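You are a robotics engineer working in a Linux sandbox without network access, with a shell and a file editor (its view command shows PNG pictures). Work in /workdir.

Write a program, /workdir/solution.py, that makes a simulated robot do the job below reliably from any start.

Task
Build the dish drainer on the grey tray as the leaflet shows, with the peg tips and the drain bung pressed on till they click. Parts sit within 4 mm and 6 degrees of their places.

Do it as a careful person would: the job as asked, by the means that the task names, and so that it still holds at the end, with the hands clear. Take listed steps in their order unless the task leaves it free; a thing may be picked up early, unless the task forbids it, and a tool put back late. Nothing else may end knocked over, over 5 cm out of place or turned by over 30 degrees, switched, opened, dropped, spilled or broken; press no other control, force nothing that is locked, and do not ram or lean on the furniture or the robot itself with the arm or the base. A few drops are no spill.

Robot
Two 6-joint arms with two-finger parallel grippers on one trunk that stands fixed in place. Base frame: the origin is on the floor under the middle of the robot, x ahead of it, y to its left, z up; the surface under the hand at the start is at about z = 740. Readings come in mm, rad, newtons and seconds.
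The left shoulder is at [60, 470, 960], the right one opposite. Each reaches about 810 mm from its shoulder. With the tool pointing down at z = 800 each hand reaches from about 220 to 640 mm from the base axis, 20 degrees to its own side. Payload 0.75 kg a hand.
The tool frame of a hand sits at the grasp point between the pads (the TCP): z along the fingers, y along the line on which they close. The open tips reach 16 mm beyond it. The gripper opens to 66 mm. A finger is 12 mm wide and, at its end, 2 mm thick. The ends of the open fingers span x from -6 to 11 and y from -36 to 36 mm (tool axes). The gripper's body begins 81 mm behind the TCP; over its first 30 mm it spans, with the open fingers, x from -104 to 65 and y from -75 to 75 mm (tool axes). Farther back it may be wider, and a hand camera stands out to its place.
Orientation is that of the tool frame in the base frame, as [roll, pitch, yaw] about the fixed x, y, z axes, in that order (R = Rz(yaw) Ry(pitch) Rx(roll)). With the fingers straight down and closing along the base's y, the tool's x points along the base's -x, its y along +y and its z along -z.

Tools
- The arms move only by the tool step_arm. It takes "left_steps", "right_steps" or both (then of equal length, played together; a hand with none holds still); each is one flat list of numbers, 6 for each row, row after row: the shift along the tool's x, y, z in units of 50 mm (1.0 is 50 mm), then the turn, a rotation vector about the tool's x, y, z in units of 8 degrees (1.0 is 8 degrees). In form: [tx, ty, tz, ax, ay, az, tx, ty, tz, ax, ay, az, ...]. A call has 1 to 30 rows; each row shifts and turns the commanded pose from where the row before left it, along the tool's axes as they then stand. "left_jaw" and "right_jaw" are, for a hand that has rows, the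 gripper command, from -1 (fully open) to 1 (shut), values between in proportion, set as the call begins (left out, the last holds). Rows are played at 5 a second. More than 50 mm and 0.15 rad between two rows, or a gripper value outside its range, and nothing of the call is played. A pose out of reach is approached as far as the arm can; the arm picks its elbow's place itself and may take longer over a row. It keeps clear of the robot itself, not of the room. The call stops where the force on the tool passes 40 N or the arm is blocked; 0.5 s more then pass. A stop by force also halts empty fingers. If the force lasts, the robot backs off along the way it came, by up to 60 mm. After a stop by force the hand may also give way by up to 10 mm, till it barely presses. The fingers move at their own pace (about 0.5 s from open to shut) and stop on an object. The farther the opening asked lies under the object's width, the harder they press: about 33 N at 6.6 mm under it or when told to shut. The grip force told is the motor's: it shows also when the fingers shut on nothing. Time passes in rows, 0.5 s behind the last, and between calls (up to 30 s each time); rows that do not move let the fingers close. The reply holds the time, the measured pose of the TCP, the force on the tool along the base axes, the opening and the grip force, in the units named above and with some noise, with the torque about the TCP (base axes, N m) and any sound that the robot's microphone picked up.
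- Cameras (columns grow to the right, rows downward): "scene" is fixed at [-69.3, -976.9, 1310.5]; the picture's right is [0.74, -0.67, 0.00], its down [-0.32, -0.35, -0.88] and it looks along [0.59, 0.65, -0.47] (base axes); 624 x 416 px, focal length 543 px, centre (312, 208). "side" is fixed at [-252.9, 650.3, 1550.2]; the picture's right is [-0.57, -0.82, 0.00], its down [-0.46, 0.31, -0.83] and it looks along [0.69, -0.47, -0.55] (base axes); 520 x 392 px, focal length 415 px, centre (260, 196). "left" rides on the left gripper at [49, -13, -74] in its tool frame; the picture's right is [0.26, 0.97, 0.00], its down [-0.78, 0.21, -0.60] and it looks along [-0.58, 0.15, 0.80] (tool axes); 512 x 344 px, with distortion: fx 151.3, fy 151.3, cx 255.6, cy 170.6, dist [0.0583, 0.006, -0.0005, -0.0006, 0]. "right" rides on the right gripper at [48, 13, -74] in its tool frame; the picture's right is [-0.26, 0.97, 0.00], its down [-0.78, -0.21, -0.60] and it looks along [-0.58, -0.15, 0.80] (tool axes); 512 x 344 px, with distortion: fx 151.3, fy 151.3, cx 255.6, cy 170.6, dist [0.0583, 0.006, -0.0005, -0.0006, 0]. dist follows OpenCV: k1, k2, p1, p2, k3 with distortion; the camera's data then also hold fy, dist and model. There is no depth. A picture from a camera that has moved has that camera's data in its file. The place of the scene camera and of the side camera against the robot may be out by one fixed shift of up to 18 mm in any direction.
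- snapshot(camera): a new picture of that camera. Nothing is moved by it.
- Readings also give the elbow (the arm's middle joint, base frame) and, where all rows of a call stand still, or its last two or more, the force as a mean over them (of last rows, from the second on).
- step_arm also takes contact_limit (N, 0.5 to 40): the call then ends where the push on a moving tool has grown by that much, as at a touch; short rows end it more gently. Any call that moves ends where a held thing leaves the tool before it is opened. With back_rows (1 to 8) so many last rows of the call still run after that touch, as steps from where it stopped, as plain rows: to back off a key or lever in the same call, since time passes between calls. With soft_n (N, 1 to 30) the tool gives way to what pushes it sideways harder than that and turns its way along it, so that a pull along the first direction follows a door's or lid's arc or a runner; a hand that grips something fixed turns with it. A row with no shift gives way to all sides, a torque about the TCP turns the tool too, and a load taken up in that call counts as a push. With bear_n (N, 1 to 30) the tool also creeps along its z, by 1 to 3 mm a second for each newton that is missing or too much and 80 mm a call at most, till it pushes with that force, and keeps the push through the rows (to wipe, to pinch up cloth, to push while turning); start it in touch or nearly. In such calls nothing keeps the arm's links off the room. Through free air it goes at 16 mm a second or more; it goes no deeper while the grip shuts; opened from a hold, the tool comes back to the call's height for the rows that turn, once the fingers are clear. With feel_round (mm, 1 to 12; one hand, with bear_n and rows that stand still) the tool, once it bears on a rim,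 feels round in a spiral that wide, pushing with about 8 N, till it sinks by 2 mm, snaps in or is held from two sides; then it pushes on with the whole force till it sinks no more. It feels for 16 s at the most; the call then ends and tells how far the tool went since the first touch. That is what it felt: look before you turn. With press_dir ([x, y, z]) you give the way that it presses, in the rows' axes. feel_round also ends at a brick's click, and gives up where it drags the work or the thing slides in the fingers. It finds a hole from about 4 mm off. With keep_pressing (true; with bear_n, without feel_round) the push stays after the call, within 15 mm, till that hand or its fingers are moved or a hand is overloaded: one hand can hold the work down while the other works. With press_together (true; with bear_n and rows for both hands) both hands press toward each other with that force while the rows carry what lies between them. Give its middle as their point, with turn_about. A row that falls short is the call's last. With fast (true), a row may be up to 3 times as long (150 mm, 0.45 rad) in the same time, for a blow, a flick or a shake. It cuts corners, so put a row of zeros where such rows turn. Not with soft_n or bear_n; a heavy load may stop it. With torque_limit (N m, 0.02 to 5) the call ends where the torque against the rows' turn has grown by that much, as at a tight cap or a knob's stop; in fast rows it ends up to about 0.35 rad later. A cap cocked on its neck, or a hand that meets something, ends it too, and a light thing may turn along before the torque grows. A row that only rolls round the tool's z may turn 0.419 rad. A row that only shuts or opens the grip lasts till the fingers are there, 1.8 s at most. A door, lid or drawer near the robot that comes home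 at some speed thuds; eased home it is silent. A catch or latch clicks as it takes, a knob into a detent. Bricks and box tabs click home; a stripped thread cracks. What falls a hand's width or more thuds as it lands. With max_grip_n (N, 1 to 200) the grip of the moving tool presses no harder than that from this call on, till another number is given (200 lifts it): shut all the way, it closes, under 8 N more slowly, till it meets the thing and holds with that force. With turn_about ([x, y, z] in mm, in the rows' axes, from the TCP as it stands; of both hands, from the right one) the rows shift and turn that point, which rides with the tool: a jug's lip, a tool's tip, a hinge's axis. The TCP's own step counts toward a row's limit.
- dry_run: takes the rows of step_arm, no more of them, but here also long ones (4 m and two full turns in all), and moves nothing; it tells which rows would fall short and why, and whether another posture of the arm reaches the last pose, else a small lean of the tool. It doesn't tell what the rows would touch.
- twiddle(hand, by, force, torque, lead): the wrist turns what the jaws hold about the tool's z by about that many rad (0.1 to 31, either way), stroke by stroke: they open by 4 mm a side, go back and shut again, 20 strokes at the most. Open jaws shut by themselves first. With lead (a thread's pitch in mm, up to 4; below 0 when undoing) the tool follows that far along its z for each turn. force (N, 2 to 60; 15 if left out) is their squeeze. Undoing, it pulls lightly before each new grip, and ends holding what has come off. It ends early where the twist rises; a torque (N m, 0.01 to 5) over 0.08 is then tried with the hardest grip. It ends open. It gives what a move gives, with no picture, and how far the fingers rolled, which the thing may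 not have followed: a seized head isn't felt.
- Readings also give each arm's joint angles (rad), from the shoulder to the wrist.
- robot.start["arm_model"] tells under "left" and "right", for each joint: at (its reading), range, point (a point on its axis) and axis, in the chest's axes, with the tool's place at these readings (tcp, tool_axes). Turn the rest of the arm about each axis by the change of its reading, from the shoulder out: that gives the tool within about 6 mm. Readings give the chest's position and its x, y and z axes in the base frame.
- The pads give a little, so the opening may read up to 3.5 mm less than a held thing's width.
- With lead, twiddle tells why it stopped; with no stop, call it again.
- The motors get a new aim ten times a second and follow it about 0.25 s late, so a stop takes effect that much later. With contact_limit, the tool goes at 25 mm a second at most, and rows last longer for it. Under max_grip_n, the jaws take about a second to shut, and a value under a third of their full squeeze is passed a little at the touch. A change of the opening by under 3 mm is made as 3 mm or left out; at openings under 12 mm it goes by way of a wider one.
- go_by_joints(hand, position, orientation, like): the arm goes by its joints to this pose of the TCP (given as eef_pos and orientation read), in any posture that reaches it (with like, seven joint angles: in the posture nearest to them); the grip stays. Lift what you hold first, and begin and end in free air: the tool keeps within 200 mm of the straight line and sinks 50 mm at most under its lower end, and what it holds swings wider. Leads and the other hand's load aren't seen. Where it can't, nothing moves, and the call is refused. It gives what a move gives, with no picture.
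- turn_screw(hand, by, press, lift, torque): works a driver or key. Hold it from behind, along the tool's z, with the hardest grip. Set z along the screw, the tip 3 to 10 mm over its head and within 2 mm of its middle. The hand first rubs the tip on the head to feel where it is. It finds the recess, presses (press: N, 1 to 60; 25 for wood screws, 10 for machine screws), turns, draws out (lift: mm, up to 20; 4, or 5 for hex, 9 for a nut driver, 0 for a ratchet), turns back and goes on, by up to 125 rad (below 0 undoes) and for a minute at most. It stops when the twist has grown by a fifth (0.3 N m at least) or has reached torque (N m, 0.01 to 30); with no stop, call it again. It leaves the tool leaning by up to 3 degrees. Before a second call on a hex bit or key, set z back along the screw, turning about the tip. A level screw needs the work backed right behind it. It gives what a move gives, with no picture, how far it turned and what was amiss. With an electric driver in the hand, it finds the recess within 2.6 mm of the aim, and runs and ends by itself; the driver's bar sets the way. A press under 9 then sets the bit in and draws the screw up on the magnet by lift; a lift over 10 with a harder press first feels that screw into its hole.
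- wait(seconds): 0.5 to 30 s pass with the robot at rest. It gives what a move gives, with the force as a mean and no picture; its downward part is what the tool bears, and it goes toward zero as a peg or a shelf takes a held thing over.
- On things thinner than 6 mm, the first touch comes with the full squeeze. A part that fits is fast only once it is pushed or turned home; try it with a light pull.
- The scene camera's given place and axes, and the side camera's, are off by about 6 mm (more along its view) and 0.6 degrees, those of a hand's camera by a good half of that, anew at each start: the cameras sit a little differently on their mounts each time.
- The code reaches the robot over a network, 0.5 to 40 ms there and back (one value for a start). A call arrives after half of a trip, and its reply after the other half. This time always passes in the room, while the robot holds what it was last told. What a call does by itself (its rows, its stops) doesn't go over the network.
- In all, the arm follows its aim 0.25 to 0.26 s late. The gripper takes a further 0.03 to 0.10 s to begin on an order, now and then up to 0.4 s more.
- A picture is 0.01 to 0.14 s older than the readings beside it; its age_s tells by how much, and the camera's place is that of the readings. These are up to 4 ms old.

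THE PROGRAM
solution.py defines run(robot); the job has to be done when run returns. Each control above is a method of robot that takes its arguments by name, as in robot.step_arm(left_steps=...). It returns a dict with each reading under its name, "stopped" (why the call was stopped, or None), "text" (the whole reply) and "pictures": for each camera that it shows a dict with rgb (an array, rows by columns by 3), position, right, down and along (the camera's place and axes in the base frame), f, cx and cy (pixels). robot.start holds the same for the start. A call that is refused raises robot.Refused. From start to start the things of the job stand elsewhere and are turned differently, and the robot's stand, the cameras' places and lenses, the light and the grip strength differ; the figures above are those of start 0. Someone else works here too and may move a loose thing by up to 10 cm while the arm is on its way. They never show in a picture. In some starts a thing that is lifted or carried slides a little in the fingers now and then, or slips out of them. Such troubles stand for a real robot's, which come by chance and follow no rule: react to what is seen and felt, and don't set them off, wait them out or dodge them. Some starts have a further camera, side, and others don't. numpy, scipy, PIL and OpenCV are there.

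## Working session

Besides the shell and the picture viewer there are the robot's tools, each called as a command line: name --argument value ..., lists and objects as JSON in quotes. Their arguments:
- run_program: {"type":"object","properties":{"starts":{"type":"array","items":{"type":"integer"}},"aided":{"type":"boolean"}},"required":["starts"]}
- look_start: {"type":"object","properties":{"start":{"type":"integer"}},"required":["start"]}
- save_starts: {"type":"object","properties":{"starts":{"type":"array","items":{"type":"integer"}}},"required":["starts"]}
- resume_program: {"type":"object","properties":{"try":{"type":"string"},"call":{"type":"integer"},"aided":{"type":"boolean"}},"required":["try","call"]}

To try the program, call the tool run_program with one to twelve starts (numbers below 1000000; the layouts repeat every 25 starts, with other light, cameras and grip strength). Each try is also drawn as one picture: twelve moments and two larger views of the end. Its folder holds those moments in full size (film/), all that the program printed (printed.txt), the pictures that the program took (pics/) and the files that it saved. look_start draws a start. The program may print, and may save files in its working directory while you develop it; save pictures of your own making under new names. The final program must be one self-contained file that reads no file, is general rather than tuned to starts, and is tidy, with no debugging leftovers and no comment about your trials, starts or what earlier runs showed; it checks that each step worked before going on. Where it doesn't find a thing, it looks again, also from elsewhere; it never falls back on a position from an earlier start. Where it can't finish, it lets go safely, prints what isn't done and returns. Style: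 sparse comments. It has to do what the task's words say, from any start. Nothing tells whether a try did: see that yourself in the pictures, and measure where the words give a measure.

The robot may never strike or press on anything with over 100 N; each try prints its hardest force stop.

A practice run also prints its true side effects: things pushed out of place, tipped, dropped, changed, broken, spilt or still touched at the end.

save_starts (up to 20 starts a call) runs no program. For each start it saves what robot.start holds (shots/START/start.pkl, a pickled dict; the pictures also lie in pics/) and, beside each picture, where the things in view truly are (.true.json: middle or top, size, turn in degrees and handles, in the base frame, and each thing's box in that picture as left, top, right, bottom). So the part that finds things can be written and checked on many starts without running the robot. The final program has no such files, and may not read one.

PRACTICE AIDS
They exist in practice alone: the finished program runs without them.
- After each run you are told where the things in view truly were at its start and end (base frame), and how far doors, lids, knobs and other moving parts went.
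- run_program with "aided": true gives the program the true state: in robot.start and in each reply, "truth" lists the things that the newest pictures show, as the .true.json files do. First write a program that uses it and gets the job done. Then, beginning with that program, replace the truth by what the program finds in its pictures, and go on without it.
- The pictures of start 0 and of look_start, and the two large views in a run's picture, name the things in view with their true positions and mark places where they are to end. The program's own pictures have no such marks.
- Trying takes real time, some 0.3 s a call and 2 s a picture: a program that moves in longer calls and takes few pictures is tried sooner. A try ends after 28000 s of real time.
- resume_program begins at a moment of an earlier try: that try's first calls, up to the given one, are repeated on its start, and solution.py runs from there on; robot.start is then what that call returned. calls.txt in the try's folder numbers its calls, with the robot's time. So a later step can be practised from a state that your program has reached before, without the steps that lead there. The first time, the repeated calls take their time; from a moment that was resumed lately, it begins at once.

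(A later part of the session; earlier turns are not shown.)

```bash
cd /workdir; cat dev/src/a_math.py dev/src/b_shapes.py
```

```text
"""Builds the dish drainer: rails, hoops, pegs, tips, bung, cup and strainer, in the leaflet's order.

The hand cameras are matched against models of the parts. One filter keeps the poses of all things
and the errors of both arms, so every grasp and fit is aimed by what the last picture showed.
Lengths are in mm and angles in rad.
"""
import contextlib
import copy
import functools
import itertools
from types import SimpleNamespace

import cv2
import numpy as np
from scipy.spatial import ConvexHull
from scipy.spatial.transform import Rotation

EX, EY, EZ = np.eye(3)
DEG = np.pi / 180
TABLE_Z, MAT_Z = 740.0, 750.0
inv = np.linalg.inv


def dot(a, b):
    return np.einsum('...i,...i->...', a, b)


def norm(v):
    return np.sqrt(dot(v, v))


def unit(v):
    return v / np.maximum(norm(v), 1e-9)[..., None]


def cross(a, b):
    return a[..., [1, 2, 0]] * b[..., [2, 0, 1]] - a[..., [2, 0, 1]] * b[..., [1, 2, 0]]


def pose(p=(0, 0, 0), turn=(0, 0, 0)):
    """Poses from positions and rotation vectors, single or stacked."""
    p, turn = np.asarray(p, float), np.array(turn, float)
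    T = np.zeros(max(p.shape[:-1], turn.shape[:-1]) + (4, 4))
    T[..., :3, :3] = cv2.Rodrigues(turn)[0] if turn.ndim == 1 else Rotation.from_rotvec(turn).as_matrix()
    T[..., :3, 3] = p
    T[..., 3, 3] = 1
    return T


def from_axes(p, *axes):
    T = pose(p)
    u, _, v = np.linalg.svd(np.column_stack(axes))
    T[:3, :3] = u @ v
    return T


def spin(turn, about=(0, 0, 0)):
    T = pose(about, turn)
    T[..., :3, 3] -= T[..., :3, :3] @ about
    return T


def rotvec(T):
    return Rotation.from_matrix(T[..., :3, :3]).as_rotvec()


def carry(T, points):
    return points @ np.swapaxes(T[..., :3, :3], -1, -2) + (T[..., None, :3, 3] if T.ndim > 2 else T[:3, 3])


def offset(a, b):
    """The shift and the turn that lead from pose a to pose b."""
    return b[:3, 3] - a[:3, 3], rotvec(b @ inv(a))


def blend(a, b, share):
    shift, turn = offset(a, b)
    return pose(shift * share) @ spin(turn * share, a[:3, 3]) @ a


def screw(axes, through):
    """Twists (velocity at the origin, then spin) of unit turns about the axes, as columns."""
    return np.vstack([cross(through, axes).T, axes.T])
FULL = 2 * np.pi
ANY, BRIGHT, DARK, WARM, PALE, COOL, GREEN, RED, LIT = range(9)
TINTS = np.array([[0, 0, 0], [1, 1, 1], [-1, -1, -1], [3, 1, -4], [4, 2.5, -1.5], [-1, -2, 3], [-3, 3, 0], [3, -3, 0]], np.float32) / 3


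class Shape:
    """The edges of a thing that show in a picture, and the solids that hide what lies behind it.

    A mark is a point on an edge: place, direction, the two faces' normals, radius (on a rod's outline),
    length, and how the inside differs in colour across a crease and across the outline (LIT: the upper face is brighter).
    """

    def __init__(self, tint):
        self.tint, self.marks, self.rods = tint, np.zeros((0, 16)), np.zeros((0, 7))
        self.hulls, self.corners, self.probes = [], [], np.zeros((0, 4))

    @property
    def middle(self):
        return (self.probes[:, :3].min(0) + self.probes[:, :3].max(0)) / 2

    @property
    def size(self):
        return np.ptp(self.probes[:, :3], axis=0).max()

    def probe(self, a, b, radius, spacing):
        """Balls along a line, by which the thing's distance from others is taken."""
        points = np.linspace(a, b, int(norm(b - a) / spacing) + 2)
        self.probes = np.unique(np.vstack([self.probes, np.c_[points, np.full(len(points), radius)].round(2)]), axis=0)

    def mark(self, points, along, face, other, radius, length, crease, outline):
        columns = [np.broadcast_to(v, points.shape) for v in (points, along, face, other)]
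        rest = np.tile([radius, length, crease, self.tint if outline is None else outline], (len(points), 1))
        self.marks = np.vstack([self.marks, np.hstack(columns + [rest])])

    def line(self, a, b, face, other, count, crease=ANY, outline=None):
        a, b = np.array(a, float), np.array(b, float)
        along = unit(np.cross(face, other))
        share = (np.arange(count)[:, None] + 0.5) / count
        self.mark(a + (b - a) * share, along, face, other, 0, norm(b - a) / count, crease, outline)

    def ring(self, centre, radius, count, up=1, wall=1, crease=BRIGHT, outline=None, arc=(0, 2 * np.pi)):
        """A round edge of a face that looks up or down; its wall looks outward (1) or inward (-1)."""
        angle = arc[0] + (np.arange(count) + 0.5) / count * (arc[1] - arc[0])
        out = np.c_[np.cos(angle), np.sin(angle), np.zeros(count)]
        other = out if wall > 0 else EZ * up
        self.mark(centre + radius * out, np.cross(EZ * up, out * wall), EZ * up, other, 0,
                  radius * (arc[1] - arc[0]) / count, crease, outline)

    def rod(self, a, b, radius, count, outline=None):
        a, b = np.array(a, float), np.array(b, float)
        self.rods = np.vstack([self.rods, np.r_[a, b, radius]])
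        if radius < 6.5 and norm(b - a) > 8:
            self.probe(a + unit(b - a) * radius, b - unit(b - a) * radius, radius, 5)
        else:
            for angle in np.linspace(0, FULL, int(radius / 2) + 5, endpoint=False):
                out = radius * np.array([np.cos(angle), np.sin(angle), 0])
                self.probe(a + out, b + out, 0, 20)
        for side in (1, -1) if count else ():
            points = a + (b - a) * (np.arange(count)[:, None] + 0.5) / count
            self.mark(points, side * unit(b - a), 0, 0, radius, norm(b - a) / count, ANY, outline)

    def hull(self, corners, spacing=20):
        corners = np.array(corners, float)
        planes = np.unique(ConvexHull(corners).equations.round(4), axis=0)
        self.corners.append(corners)
        self.hulls.append(planes)
        touching = np.abs(corners @ planes[:, :3].T + planes[:, 3]) < 0.05
        for i, j in itertools.combinations(range(len(corners)), 2):
            if (touching[i] & touching[j]).sum() > 1:
                self.probe(corners[i], corners[j], 0, spacing)

    def box(self, low, high, counts):
        self.hull(list(itertools.product(*zip(low, high))))
        for (i, j, k), si, sj in itertools.product(((2, 1, 0), (2, 0, 1), (0, 1, 2)), (0, 1), (0, 1)):
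            a = np.array(low, float)
            a[i], a[j] = (low, high)[si][i], (low, high)[sj][j]
            b = a.copy()
            b[k] = high[k]
            self.line(a, b, np.eye(3)[i] * (2 * si - 1), np.eye(3)[j] * (2 * sj - 1), counts[k], LIT)

    def rounded(self, low, high, radius, z, counts, **style):
        (x0, y0), (x1, y1) = np.add(low, radius), np.subtract(high, radius)
        corners = np.array([(x1, y1, z), (x0, y1, z), (x0, y0, z), (x1, y0, z)], float)
        for i, out in enumerate((EY, -EX, -EY, EX)):
            self.ring(corners[i], radius, 4, arc=(i * np.pi / 2, (i + 1) * np.pi / 2), **style)
            self.line(corners[i] + out * radius, corners[(i + 1) % 4] + out * radius, EZ, out, counts[i % 2], **style)


class D:
    floor, rim_z, rim_x, rim_y, rim_r = 5, 15, 160, 110, 17.4
    pin_r, pin_top, pin_z, pin_h = 4.2, 3, 17, 22
    hx, hy0, hy1, hp, py, pp = -36, -76, 20, 104, 80, 118
    ring_x, ring_y, ring_r, ring_ri, ring_z = 118, -58, 32.2, 28.7, 18
    boss_x, boss_y, boss_r, boss_ri, boss_z = 122, 28, 8, 4, 13.3
    pinhole, hole, peghole = 4.63, 3.2, 6.2
    ho_x0, ho_x1, ho_y, ho_z = -147.4, 64.8, 104, 22
    mat_x0, mat_x1, mat_y0, mat_y1 = -250.3, 77.5, -749, 129.5
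    hoop_w, hoop_z, hoop_c, hoop_r = 48, 88, 23.3, 3
    peg_r, peg_top = 6, 5.2
    tip_r, tip_z, tip_r1, tip_r2, tip_ri, peg_h = 10, 11.4, 10, 8, 6.3, 117.3
    cup_ri, str_t, str_r, knob_r, knob_z, knob_z2 = 25, 4, 3.9, 8.1, 78.7, 87.6
    bung_r, bung_z, bung_r2, bung_h, bung_ri = 12, 11, 5.9, 21.2, 8.3
    fax, faz, fbx, fbz, ffx, ffy, fox, foy, fay = 4.7, 16.4, -4.7, 14.7, -29.4, 7.6, 16.8, 24.3, 2.3


def tray_shape():
    s = Shape(COOL)
    s.rounded((-D.rim_x, -D.rim_y), (D.rim_x, D.rim_y), D.rim_r, D.rim_z, (50, 34), crease=BRIGHT)
    s.hull(list(itertools.product((-156, 156), (-106, 106), (0, D.floor))))
    pins = [(D.hx + g * D.hp, y) for g in (-1, 1) for y in (D.hy0, D.hy1)] + [(g * D.pp, D.py) for g in (-1, 1)]
    for x, y in pins:
        s.rod((x, y, D.floor), (x, y, D.pin_z), D.pin_r, 5, ANY)
        s.ring((x, y, D.pin_h), D.pin_top, 10, outline=BRIGHT)
    s.ring((D.ring_x, D.ring_y, D.ring_z), D.ring_r, 60, outline=BRIGHT)
    s.ring((D.ring_x, D.ring_y, D.ring_z), D.ring_ri, 56, wall=-1)
    s.ring((D.boss_x, D.boss_y, D.boss_z), D.boss_r, 20, outline=BRIGHT)
    s.ring((D.boss_x, D.boss_y, D.boss_z), D.boss_ri, 12, wall=-1)
    s.probes = np.vstack([s.probes, s.marks[:, :4] * [1, 1, 1, 0]])
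    return s


def rail_shape(tint, length, width, height, holes):
    s = Shape(tint)
    s.box((-length / 2, -width / 2, 0), (length / 2, width / 2, height), (50, 5, 4))
    for x, radius in holes:
        s.ring((x, 0, height), radius, 14, wall=-1)
    return s


def bench_shape(mat, holder):
    """The green mat, the packing block on it, or both; from the middle of the hoops."""
    s = Shape(PALE)
    if mat:
        s.rounded((D.mat_x0, D.mat_y0), (D.mat_x1, D.mat_y1), 15, 0, (55, 145), crease=BRIGHT, outline=GREEN)
    if holder:
        s.box((D.ho_x0, -D.ho_y, 0), (D.ho_x1, D.ho_y, D.ho_z), (40, 40, 4))
    return s


def hoop_shape():
    s = Shape(ANY)
    bend = [(D.hoop_w - D.hoop_c * (1 - np.cos(a)), D.hoop_z - D.hoop_c * (1 - np.sin(a))) for a in np.linspace(0, np.pi / 2, 5)]
    half = [(D.hoop_w, 0)] + bend
    path = half + [(-x, z) for x, z in half[::-1]]
    for (x0, z0), (x1, z1) in zip(path, path[1:]):
        s.rod((x0, 0, z0), (x1, 0, z1), D.hoop_r, 24 if np.hypot(x1 - x0, z1 - z0) > 20 else 4)
    for x in (-D.hoop_w, D.hoop_w):
        s.ring((x, 0, 0), D.hoop_r, 8, up=-1, crease=ANY)
    return s


def stack_shape(tint, *steps):
    """A round thing from its steps: bottom, top, and the radius at each of the two."""
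    s = Shape(tint)
    for z0, z1, r0, r1 in steps:
        count, inner = int(r0 * 1.2) + 16, ANY if z0 else None
        s.rod((0, 0, z0), (0, 0, z1), (r0 + r1) / 2, int((z1 - z0) / 3) + 1, inner)
        s.ring((0, 0, z0), r0, count, up=-1, crease=LIT, outline=inner)
        s.ring((0, 0, z1), r1, count, crease=LIT, outline=inner)
    return s


def finger_shape(side):
    """From the pad's plane; it looks toward -y if side is 1."""
    s, flip = Shape(DARK), np.array([1, side, 1])
    tip, heel, back, knee = np.array([(D.fax, 0, D.faz), (D.fbx, 0, D.fbz), (D.ffx, D.ffy, -60), (D.fox, D.foy, -38)]) * flip
    thick = EY * side * D.fay
    s.hull([tip, heel, back, knee, tip + thick, heel + thick, flip * (18.7, 5.7, -40), flip * (-20, 25, -60)])
    s.hull([flip * (x, y, z) for x, z in ((18.7, -39), (25, -44), (27.5, -51), (25, -58), (19.5, -61), (-19, -60)) for y in (6, 24)])
    s.hull([flip * c for c in itertools.product((-20, 19.5), (7, 25), (-81, -60))])
    for a, b, out, count in ((tip + thick, blend_points(tip + thick, knee, 0.55), EY * side + EX, 16), (tip, heel, EZ, 4),
                             (heel, blend_points(heel, back, 0.85), -EX - EY * side, 20)):
        eye = np.array([48, -side * 20, -74]) - a
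        along = unit(b - a) * np.sign(np.cross(b - a, eye) @ out)
        s.mark(a + (b - a) * (np.arange(count)[:, None] + 0.5) / count, along, unit(eye), unit(eye), 0, norm(b - a) / count, DARK, DARK)
    return s


def blocks_shape(spacing, *blocks):
    s = Shape(ANY)
    for spans in blocks:
        s.hull(list(itertools.product(*spans)), spacing)
    return s


def room_shape():
    """The table, the mat and the leaflet, from the middle of the hoops."""
    s = blocks_shape(1e4, ((-330, 600), (-1200, 1200), (-60, TABLE_Z - MAT_Z)), ((D.mat_x0, D.mat_x1), (D.mat_y0, D.mat_y1), (-20, 0)))
    s.hull([(x, y, z) for x, z in ((115, -10), (400, -10), (255, 280), (400, 280)) for y in (-480, 50)], 1e4)
    return s


def blend_points(a, b, share):
    return a + (b - a) * share


def make_shapes():
    cup = stack_shape(COOL, (0, 72, 28, 28))
    cup.ring((0, 0, 72), D.cup_ri, 40, wall=-1)
    tip = stack_shape(RED, (0, D.tip_z, D.tip_r, D.tip_r), (D.tip_z, 16, D.tip_r1, D.tip_r2))
    tip.ring((0, 0, 0), D.tip_ri, 20, up=-1, wall=-1)
    bung = stack_shape(DARK, (0, D.bung_z, D.bung_r, D.bung_r), (D.bung_z, D.bung_h, D.bung_r2, D.bung_r2))
    bung.ring((0, 0, 0), D.bung_ri, 20, up=-1, wall=-1)
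    return {
        'bench': bench_shape(True, True), 'mat': bench_shape(True, False), 'holder': bench_shape(False, True),
        'tray': tray_shape(), 'hoop': hoop_shape(), 'cup': cup, 'tip': tip, 'bung': bung,
        'hoop rail': rail_shape(PALE, 230, 22, 22, [(x, D.hole) for x in range(-85, 86, 34)] + [(x, D.pinhole) for x in (-D.hp, D.hp)]),
        'peg rail': rail_shape(WARM, 260, 26, 24, [(x, D.peghole) for x in (-85, 0, 85)] + [(x, D.pinhole) for x in (-D.pp, D.pp)]),
        'peg': stack_shape(ANY, (0, D.peg_h, D.peg_r, D.peg_r)),
        'strainer': stack_shape(ANY, (0, D.str_t, 24, 24), (D.str_t, D.knob_z, D.str_r, D.str_r), (D.knob_z, D.knob_z2, D.knob_r, D.knob_r)),
        'finger+': finger_shape(1), 'finger-': finger_shape(-1), 'room': room_shape(),
        'stand': blocks_shape(1e4, ((-200, 195), (-660, 660), (600, 840))),
        'forearm': blocks_shape(40, ((-42, 42), (-45, 45), (-30, 300))),
        'palm': blocks_shape(25, ((-36, 27), (-78, 78), (-120, -79)), ((-110, -30), (-28, 28), (-160, -100)),
                             ((20, 68), (-32, 32), (-100, -65)), ((-42, 42), (-45, 45), (-245, -120)))}


SHAPES = make_shapes()


def placed(kind, T, margin=0):
    return SimpleNamespace(T=T, shape=SHAPES[kind], margin=margin)


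def hand_parts(opening, T=np.eye(4), margin=0):
    return [placed(kind, T @ pose(EY * side * opening / 2), margin) for kind, side in (('palm', 0), ('finger+', 1), ('finger-', -1))]
```

```bash
cd /workdir; cat dev/src/c_vision.py
```

```text
SWELL = 0.3  # pixels by which blur and light can make a thing look stouter or slimmer
USUAL = {'mat': 0.78, 'holder': 0.72, 'tray': 0.66, 'hoop rail': 0.78, 'peg rail': 0.78, 'hoop': 0.54, 'peg': 0.58,
         'tip': 0.72, 'bung': 0.6, 'cup': 0.7, 'strainer': 0.6, 'finger+': 0.8, 'finger-': 0.8}


def outline(marks, eye, up):
    """Where the marks lie as seen from the eye, their outward directions, their tints and how plainly they face it."""
    points, along, radius = marks[:, :3], marks[:, 3:6], marks[:, 12]
    sight = eye[..., None, :] - points
    across = sight - along * dot(sight, along)[..., None]
    slants = np.array([dot(unit(sight), marks[:, k:k + 3]) for k in (6, 9)])
    first, second = slants > 0.04
    plain = np.where((slants > 0.04) & (slants < 0.15), 0.3, 1).prod(0)
    lean, across = np.minimum(radius / np.maximum(norm(across), 1e-6), 1)[..., None], unit(across)
    points = points + radius[:, None] * (across * lean + cross(along, across) * np.sqrt(1 - lean ** 2))
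    along = np.where((first | (radius > 0))[..., None], along, -along)
    tint = np.where(first & second, marks[:, 14], marks[:, 15]).astype(int)
    light = first * (up @ marks[:, 6:9].T) - second * (up @ marks[:, 9:12].T)
    tint = np.where(tint == LIT, BRIGHT * (light > 0.4) + DARK * (light < -0.4), tint)
    tint[(tint == PALE) & (np.abs(light) < 0.7)] = WARM
    return points, along, tint, plain * (first | second | ((radius > 0) & (lean[..., 0] < 0.85)))


def hidden(eye, points, things):
    """Which points have a solid between them and the eye."""
    far = norm(points - eye)
    rays = (points - eye) / far[:, None]
    result = np.zeros(len(points), bool)
    rods = [np.zeros((0, 8))]
    if not len(points):
        return result
    for thing in things:
        T, grow = thing.T, thing.margin
        for planes in thing.shape.hulls:
            normals = planes[:, :3] @ T[:3, :3].T
            height = normals @ (eye - T[:3, 3]) + planes[:, 3] - grow
            rate = normals @ rays.T + 1e-9
            meets = -height[:, None] / rate
            enter = np.where(rate < 0, meets, 0).max(0)
            result |= (enter < np.where(rate > 0, meets, 1e9).min(0)) & (enter < far - 0.5)
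        own = thing.shape.rods
        if len(own):
            rods.append(np.hstack([carry(T, own[:, :3]), carry(T, own[:, 3:6]), own[:, 6:] * (1, 0) + grow]))
    rods = np.vstack(rods)
    length, axis = norm(rods[:, 3:6] - rods[:, :3]), unit(rods[:, 3:6] - rods[:, :3])
    height = dot(eye - rods[:, :3], axis)
    aside = eye - rods[:, :3] - axis * height[:, None]
    rate, b = rays @ axis.T + 1e-9, rays @ aside.T
    a = 1 - rate * rate + 1e-9
    root = b * b - a * (dot(aside, aside) - rods[:, 6] ** 2)
    i, j = np.nonzero(root > 0)
    a, b, root = a[i, j], b[i, j], np.sqrt(root[i, j])
    ends = np.array([-rods[j, 7] - height[j], length[j] + rods[j, 7] - height[j]]) / rate[i, j]
    enter, leave = np.maximum((-b - root) / a, ends.min(0)), np.minimum((root - b) / a, ends.max(0))
    result[i[(enter < leave) & (leave > 0) & (enter < far[i] - 0.5)]] = True
    return result


def edge_strength(change, tint):
    """From 0 to 1: how much a relative change of colour, going outward, is like the expected edge."""
    size = np.sqrt(np.abs(2 * dot(change, change) - 5 * dot(change, TINTS[BRIGHT]) ** 2))
    agrees = np.clip(0.5 - dot(change, TINTS[tint]) / (0.25 * size + 0.004), 0.1, 1)
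    return size ** 2 / (size ** 2 + 0.035 ** 2) * np.where(tint == ANY, np.float32(0.8), agrees)


@functools.lru_cache(4)
def smoothed(view):
    return cv2.GaussianBlur(view.rgb.astype(np.float32), (0, 0), 0.55)


@functools.lru_cache(4)
def slopes(view, blur):
    soft = cv2.GaussianBlur(np.log(smoothed(view) + 40), (0, 0), blur)
    return [cv2.Sobel(soft, cv2.CV_32F, i, 1 - i, ksize=1, scale=0.2 + 0.25 * blur) for i in (1, 0)]


class View:
    """One picture; its camera is a frame of the map."""

    def __init__(self, picture, camera):
        self.camera, self.rgb = camera, picture['rgb']
        self.focal = np.array([picture['f'], picture.get('fy', picture['f'])])
        self.centre = np.array([picture['cx'], picture['cy']])
        self.lens = np.array(picture.get('dist', np.zeros(5)), float)
        self.clear = np.pad(np.ones(np.subtract(self.rgb.shape[:2], 6), np.uint8), 3)
        self.fingers, self.blockers = [], []

    def frozen(self, ground, explained):
        """The same picture, with the camera fixed to the ground and with the fingers and the explained pixels struck out."""
        result = copy.copy(self)
        result.camera, result.clear = Fixture(ground, self.camera.T), self.clear.copy()
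        result.fingers = [placed(finger.kind, finger.T, finger.margin) for finger in self.fingers]
        result.clear[tuple(explained.round().astype(int).T[::-1])] = 0
        for finger in self.fingers:
            for corners in finger.shape.corners:
                points = carry(inv(self.camera.T) @ finger.T, (corners[:, None] + corners).reshape(-1, 3) / 2)
                outline_pixels = cv2.convexHull(self.project(points[points[:, 2] > 5]).clip(-999, 999).astype(np.int32))
                cv2.fillConvexPoly(result.clear, outline_pixels, 0)
        result.clear = cv2.erode(result.clear, np.ones((7, 7), np.uint8))
        return result

    def project(self, points):
        """Pixels of points given in the camera's frame."""
        depth = np.maximum(points[..., 2], 1e-3)
        x, y = np.clip(points[..., 0] / depth, -4, 4), np.clip(points[..., 1] / depth, -4, 4)
        r = x * x + y * y
        k1, k2, p1, p2, _ = self.lens.tolist()
        gain = 1 + r * (k1 + r * k2) + 2 * p1 * y + 2 * p2 * x
        (fx, fy), (cx, cy) = self.focal.tolist(), self.centre.tolist()
        return np.stack([(x * gain + p2 * r) * fx + cx, (y * gain + p1 * r) * fy + cy], -1)

    def contains(self, pixels):
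        found = cv2.remap(self.clear, np.array(pixels, np.float32, ndmin=3), None, cv2.INTER_NEAREST) if pixels.size else np.zeros(0)
        return found.reshape(pixels.shape[:-1]) > 0

    def trace(self, marks, relative):
        """Marks of a thing at poses relative to the camera: points, pixels, outward normals, weights and tints."""
        eye = -dot(np.swapaxes(relative[..., :3, :3], -1, -2), relative[..., None, :3, 3])
        points, along, tint, facing = outline(marks, eye, self.camera.T[2, :3] @ relative[..., :3, :3])
        seen = carry(relative, points)
        pixels = self.project(seen)
        step = (self.project(carry(relative, points + along * 0.1)) - pixels) * 10
        weight = np.minimum(norm(step) * marks[:, 13] / 3, 1) * facing * (self.contains(pixels) & (seen[..., 2] > 8))
        return seen, pixels, unit(step)[..., ::-1] * [-1, 1], weight, tint

    def pushes(self, seen, pixels, normals):
        """How far outward the marks move in the picture for a shift along each of the camera's axes."""
        return np.stack([dot(self.project(seen + axis * 0.05) - pixels, normals) / 0.05 for axis in np.eye(3)], 1)

    def nearest_edges(self, pixels, normals, tint, spread):
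        """For each mark: how far outward the likeliest edge lies, and its strength."""
        reach = np.ceil(2.5 * spread.max()) + 1
        steps = np.arange(-reach, reach + 0.1, 0.5)
        grid = pixels[:, None] + normals[:, None] * steps[:, None]
        sideways = (normals[:, ::-1] * [-0.9, 0.9])[:, None]
        profile = sum(cv2.remap(smoothed(self), (grid + k * sideways).astype(np.float32), None, cv2.INTER_CUBIC,
                                borderMode=cv2.BORDER_REPLICATE) for k in (-1, 0, 1)) / 3
        change, steps = profile[:, 2:] - profile[:, :-2], steps[1:-1]
        size = norm(change)
        worth = edge_strength(change / (profile[:, 1:-1] + 40), tint[:, None])
        worth[:, 1:-1] *= (size[:, 1:-1] >= size[:, :-2]) & (size[:, 1:-1] > size[:, 2:])
        best = np.argmax((worth * np.exp(-0.5 * (steps / spread[:, None]) ** 2))[:, 1:-1], axis=1) + 1
        rows = np.arange(len(best))
        a, b, c = (size[rows, best + k] for k in (-1, 0, 1))
        return steps[best] + 0.25 * np.clip((a - c) / np.minimum(a - 2 * b + c, -1e-6), -1, 1), worth[rows, best]

    def response(self, pixels, normals, tint, blur):
        """Edge strength right at the pixels, in the picture blurred so far."""
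        gx, gy = (cv2.remap(g, pixels.astype(np.float32), None, cv2.INTER_LINEAR) for g in slopes(self, blur))
        nx, ny = normals[..., :1].astype(np.float32), normals[..., 1:].astype(np.float32)
        across, along = gx * nx + gy * ny, gx * ny - gy * nx
        return edge_strength(across, tint) / (1 + 4 * dot(along, along) / (dot(across, across) + 1e-9))

    def votes(self, kind, T, shifts, blur):
        """The summed edge strength of a thing at pose T, for each shift, and how much of it showed."""
        back, shape = inv(self.camera.T), SHAPES[kind]
        seen, pixels, normals, weight, tint = self.trace(shape.marks[::2], back @ T)
        shown = (weight > 0) & ~hidden(0 * EZ, seen, [placed(kind, back @ T, -0.3)])
        if not shown.any():
            return np.zeros(len(shifts)), 0
        centre = carry(T, shape.middle)
        moves = self.project(carry(back, centre + shifts)) - self.project(carry(back, centre))
        return self.response(pixels[shown] + moves[:, None], normals[shown], tint[shown], blur) @ weight[shown], weight[shown].sum()


class Fixture:
    """A pose that goes with a frame and has no errors of its own."""

    def __init__(self, parent, T):
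        self.parent, self.local, self.twists = parent, inv(parent.T) @ T, parent.twists

    @property
    def T(self):
        return self.parent.T @ self.local


class Frame:
    """A pose in a parent frame, with six error states in the map: shifts and turns about a pivot."""
    shape, margin = None, -0.3

    def __init__(self, chart, parent, local, sigma):
        self.chart, self.states = chart, chart.allot(6)
        self.attach(parent, local, sigma)

    def attach(self, parent, local, sigma, pivot=None):
        self.parent, self.local = parent, local
        self.pivot = np.zeros(3) if pivot is None else carry(inv(local), np.asarray(pivot, float))
        self.chart.reset(self.states, sigma)

    @property
    def T(self):
        return self.local if self.parent is None else self.parent.T @ self.local

    def twists(self):
        """The frame's twist in the world for each state of the map."""
        if self.parent is None:
            result, axes = np.zeros((6, len(self.chart.cov))), np.eye(3)
        else:
            result, axes = self.parent.twists(), self.parent.T[:3, :3].T
        result[:3, self.states[:3]] = axes.T
        result[:, self.states[3:]] = screw(axes, carry(self.T, self.pivot))
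        return result

    def correct(self, change):
        move = spin(change[3:], carry(self.local, self.pivot))
        move[:3, 3] += change[:3]
        self.local = move @ self.local

    def loosen(self, sigma):
        self.chart.cov[self.states, self.states] += np.square(sigma)


class Thing(Frame):
    def __init__(self, chart, kind, parent, local, sigma):
        super().__init__(chart, parent, local, sigma)
        self.kind, self.shape = kind, SHAPES[kind]
        self.match = self.shown = 0
        self.lost, self.level = False, 1
        chart.things.append(self)


class Chart:
    """The map: frames, their joint covariance, and how a picture corrects them."""

    def __init__(self):
        self.cov, self.owners, self.things = np.zeros((0, 0)), [], []
        self.random = np.random.default_rng(0)

    def allot(self, count):
        first = len(self.cov)
        self.cov = np.pad(self.cov, (0, count))
        return np.arange(first, first + count)

    def reset(self, states, sigma):
        self.cov[states, :] = self.cov[:, states] = 0
        self.cov[states, states] = np.square(sigma)

    def shift(self, change):
        for owner in self.owners + self.things:
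            if change[owner.states].any():
                owner.correct(change[owner.states])

    def save(self):
        return self.cov.copy(), [(owner, dict(vars(owner))) for owner in self.owners + self.things]

    def restore(self, saved):
        self.cov = saved[0].copy()
        for owner, values in saved[1]:
            vars(owner).update(values)

    def register(self, view, things, good=0.85, least=0.62, tries=3):
        """Fits things whose common place in the picture is unsure; keeps the best of some tries, if any will do."""
        before = best = self.save()
        for attempt in range(tries + 1):
            self.restore(before)
            self.fit(view, things, self.search(view, things, 700 * attempt) if attempt else None, (4, 3, 2, 1.5, 1.2, 1, 1))
            if quality(things) > least:
                best, least = self.save(), quality(things) + 0.02
            if least > good:
                break
        self.restore(best)
        return best is not before

    def relative_twists(self, view, thing):
        """How the thing moves in the camera's frame with each state."""
        back = inv(view.camera.T)
        adjoint = np.zeros((6, 6))
        adjoint[:3, :3] = adjoint[3:, 3:] = back[:3, :3]
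        adjoint[:3, 3:] = cross(back[:3, 3], back[:3, :3].T).T
        return adjoint @ (thing.twists() - view.camera.twists())

    def visible(self, view, things):
        """For each thing, the marks that should show."""
        camera = view.camera.T
        traces = [view.trace(t.shape.marks, inv(camera) @ t.T) for t in things]
        points = np.vstack([tr[0][tr[3] > 0] for tr in traces])
        owner = np.concatenate([np.full((tr[3] > 0).sum(), t.margin > 0) for t, tr in zip(things, traces)])
        covered = np.zeros(len(points), bool)
        solid = [t for t in self.things if t.margin < 0 and (t in things or not t.lost)]
        covered[~owner] = hidden(camera[:3, 3], carry(camera, points[~owner]), solid + view.fingers + view.blockers)
        covered[owner] = hidden(camera[:3, 3], carry(camera, points[owner]), solid)
        result, first = {}, 0
        for thing, tr in zip(things, traces):
            marks = thing.shape.marks[tr[3] > 0]
            result[thing], first = marks[~covered[first:first + len(marks)]], first + len(marks)
        return result

    def search(self, view, things, count=1200):
        """Moves the things together to where their edges agree best, as far as their uncertainty allows."""
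        camera = inv(view.camera.T)
        traces = [view.trace(m, camera @ t.T) for t, m in self.visible(view, things).items()]
        seen, pixels, normals, weight, tint = (np.concatenate(x) for x in zip(*traces))
        if len(seen) < 12 or weight.sum() < 3:
            return
        pick = self.random.choice(len(seen), min(160, (weight > 0).sum()), replace=False, p=weight / weight.sum())
        twists, middle = self.relative_twists(view, things[0]), seen[pick].mean(0)
        twists[:3] += cross(twists[3:].T, middle).T
        cov = twists @ self.cov @ twists.T + np.diag([1e-4] * 3 + [1e-9] * 3)
        root = np.linalg.cholesky(cov)

        def place(draws):
            moves = draws @ root.T
            return view.project(carry(np.float32(pose(moves[:, :3] + middle, moves[:, 3:])), np.float32(seen[pick] - middle)))

        draws = self.random.normal(size=(count, 6))
        spread = np.median(norm(place(draws[:30]) - pixels[pick]))
        for blur in (5, 3.5, 2.4, 1.6, 1.1, 0.8, 0.8):
            if blur > max(0.6 * spread, 1.1):
                continue
            at = place(draws)
            score = np.where(view.contains(at), view.response(at, normals[pick], tint[pick], blur), 0.25).mean(1)
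            best = draws[np.argsort(0.004 * dot(draws, draws) - score)[:count // 40]]
            parents = best[self.random.integers(len(best), size=(2, count // 2))]
            draws = parents[0] + self.random.normal(size=(count // 2, 1)) * 0.25 * (parents[1] - parents[0])
            draws += self.random.normal(size=draws.shape) * self.random.uniform(0.2, 1.5, (len(draws), 1)) * min(blur / spread, 0.6)
            draws[:len(best)] = best
        moved = self.cov @ twists.T @ np.linalg.solve(cov, root @ best[0])
        self.shift(moved)
        return moved

    def fit(self, view, things=None, moved=None, spreads=(2.5, 2, 1.5, 1.2, 1, 1), keep=True):
        """Corrects the map by the picture's edges. Each thing is told how much of it showed and matched."""
        things = self.things if things is None else things
        moved = np.zeros(len(self.cov)) if moved is None else moved
        for turn, spread in enumerate(spreads):
            if turn in (0, len(spreads) - 2):
                for thing in things:
                    thing.match = thing.shown = 0
                shown = {t: m for t, m in self.visible(view, things).items() if len(m) > 5}
                if not shown:
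                    return
                twists = np.array([self.relative_twists(view, t) for t in shown])
                active = np.flatnonzero(twists.any(axis=(0, 1)))
                twists, size, cov = twists[..., active], len(active), self.cov[:, active]
            camera = inv(view.camera.T)
            traces = [view.trace(m, camera @ t.T) for t, m in shown.items()]
            seen, pixels, normals, weight, tint = (np.concatenate(x) for x in zip(*traces))
            gap, strength = view.nearest_edges(pixels, normals, tint, np.full(len(pixels), spread))
            push = view.pushes(seen, pixels, normals)
            rows = np.hstack([push, cross(seen, push)])
            ends = np.cumsum([0] + [len(m) for m in shown.values()])
            change = np.zeros(len(moved))
            for _ in range(2):
                info, pull = np.zeros((size, size)), np.zeros(size)
                for thing, A, a, b in zip(shown, twists, ends, ends[1:]):
                    J, w = rows[a:b], weight[a:b]
                    miss = gap[a:b] - J @ (A @ change[active])
                    thing.shown, ways = w.sum(), w[:, None] * shown[thing][:, 3:6] ** 2
                    ways *= (ways.sum(0) + 3) ** -0.5
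                    thing.match = (strength[a:b] * np.exp(-(miss / 0.9) ** 2)) @ ways.sum(1) / max(ways.sum(), 1e-6)
                    w = w * strength[a:b] / (1 + (miss / (0.7 * spread)) ** 2) ** 2 / 0.8 ** 2
                    weighted = (J - w @ J / (w.sum() + SWELL ** -2)).T * w
                    own = weighted @ J
                    slack = np.hstack([np.eye(6, 3) * 0.15, screw(np.eye(3), seen[a:b].mean(0)) * 0.001])
                    damp = inv(np.eye(6) + own @ slack @ slack.T)
                    info += A.T @ (damp @ own) @ A
                    pull += A.T @ (damp @ weighted @ gap[a:b])
                shrink = np.eye(size) + info @ cov[active]
                change = cov @ np.linalg.solve(shrink, pull + info @ moved[active]) - moved
            self.shift(change)
            moved = moved + change
        if keep:
            drop = cov @ np.linalg.solve(shrink, info) @ cov.T
            self.cov = self.cov - (drop + drop.T) / 2


def moved_marks(marks, T):
    result = marks.copy()
    result[:, :3] = carry(T, marks[:, :3])
    result[:, 3:12] = (marks[:, 3:12].reshape(-1, 3, 3) @ T[:3, :3].T).reshape(-1, 9)
    return result


def quality(things):
    """How well the things matched, where 1 is usual."""
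    return sum(t.match * t.shown / (USUAL[t.kind] * t.level) for t in things) / (sum(t.shown for t in things) + 3)
```

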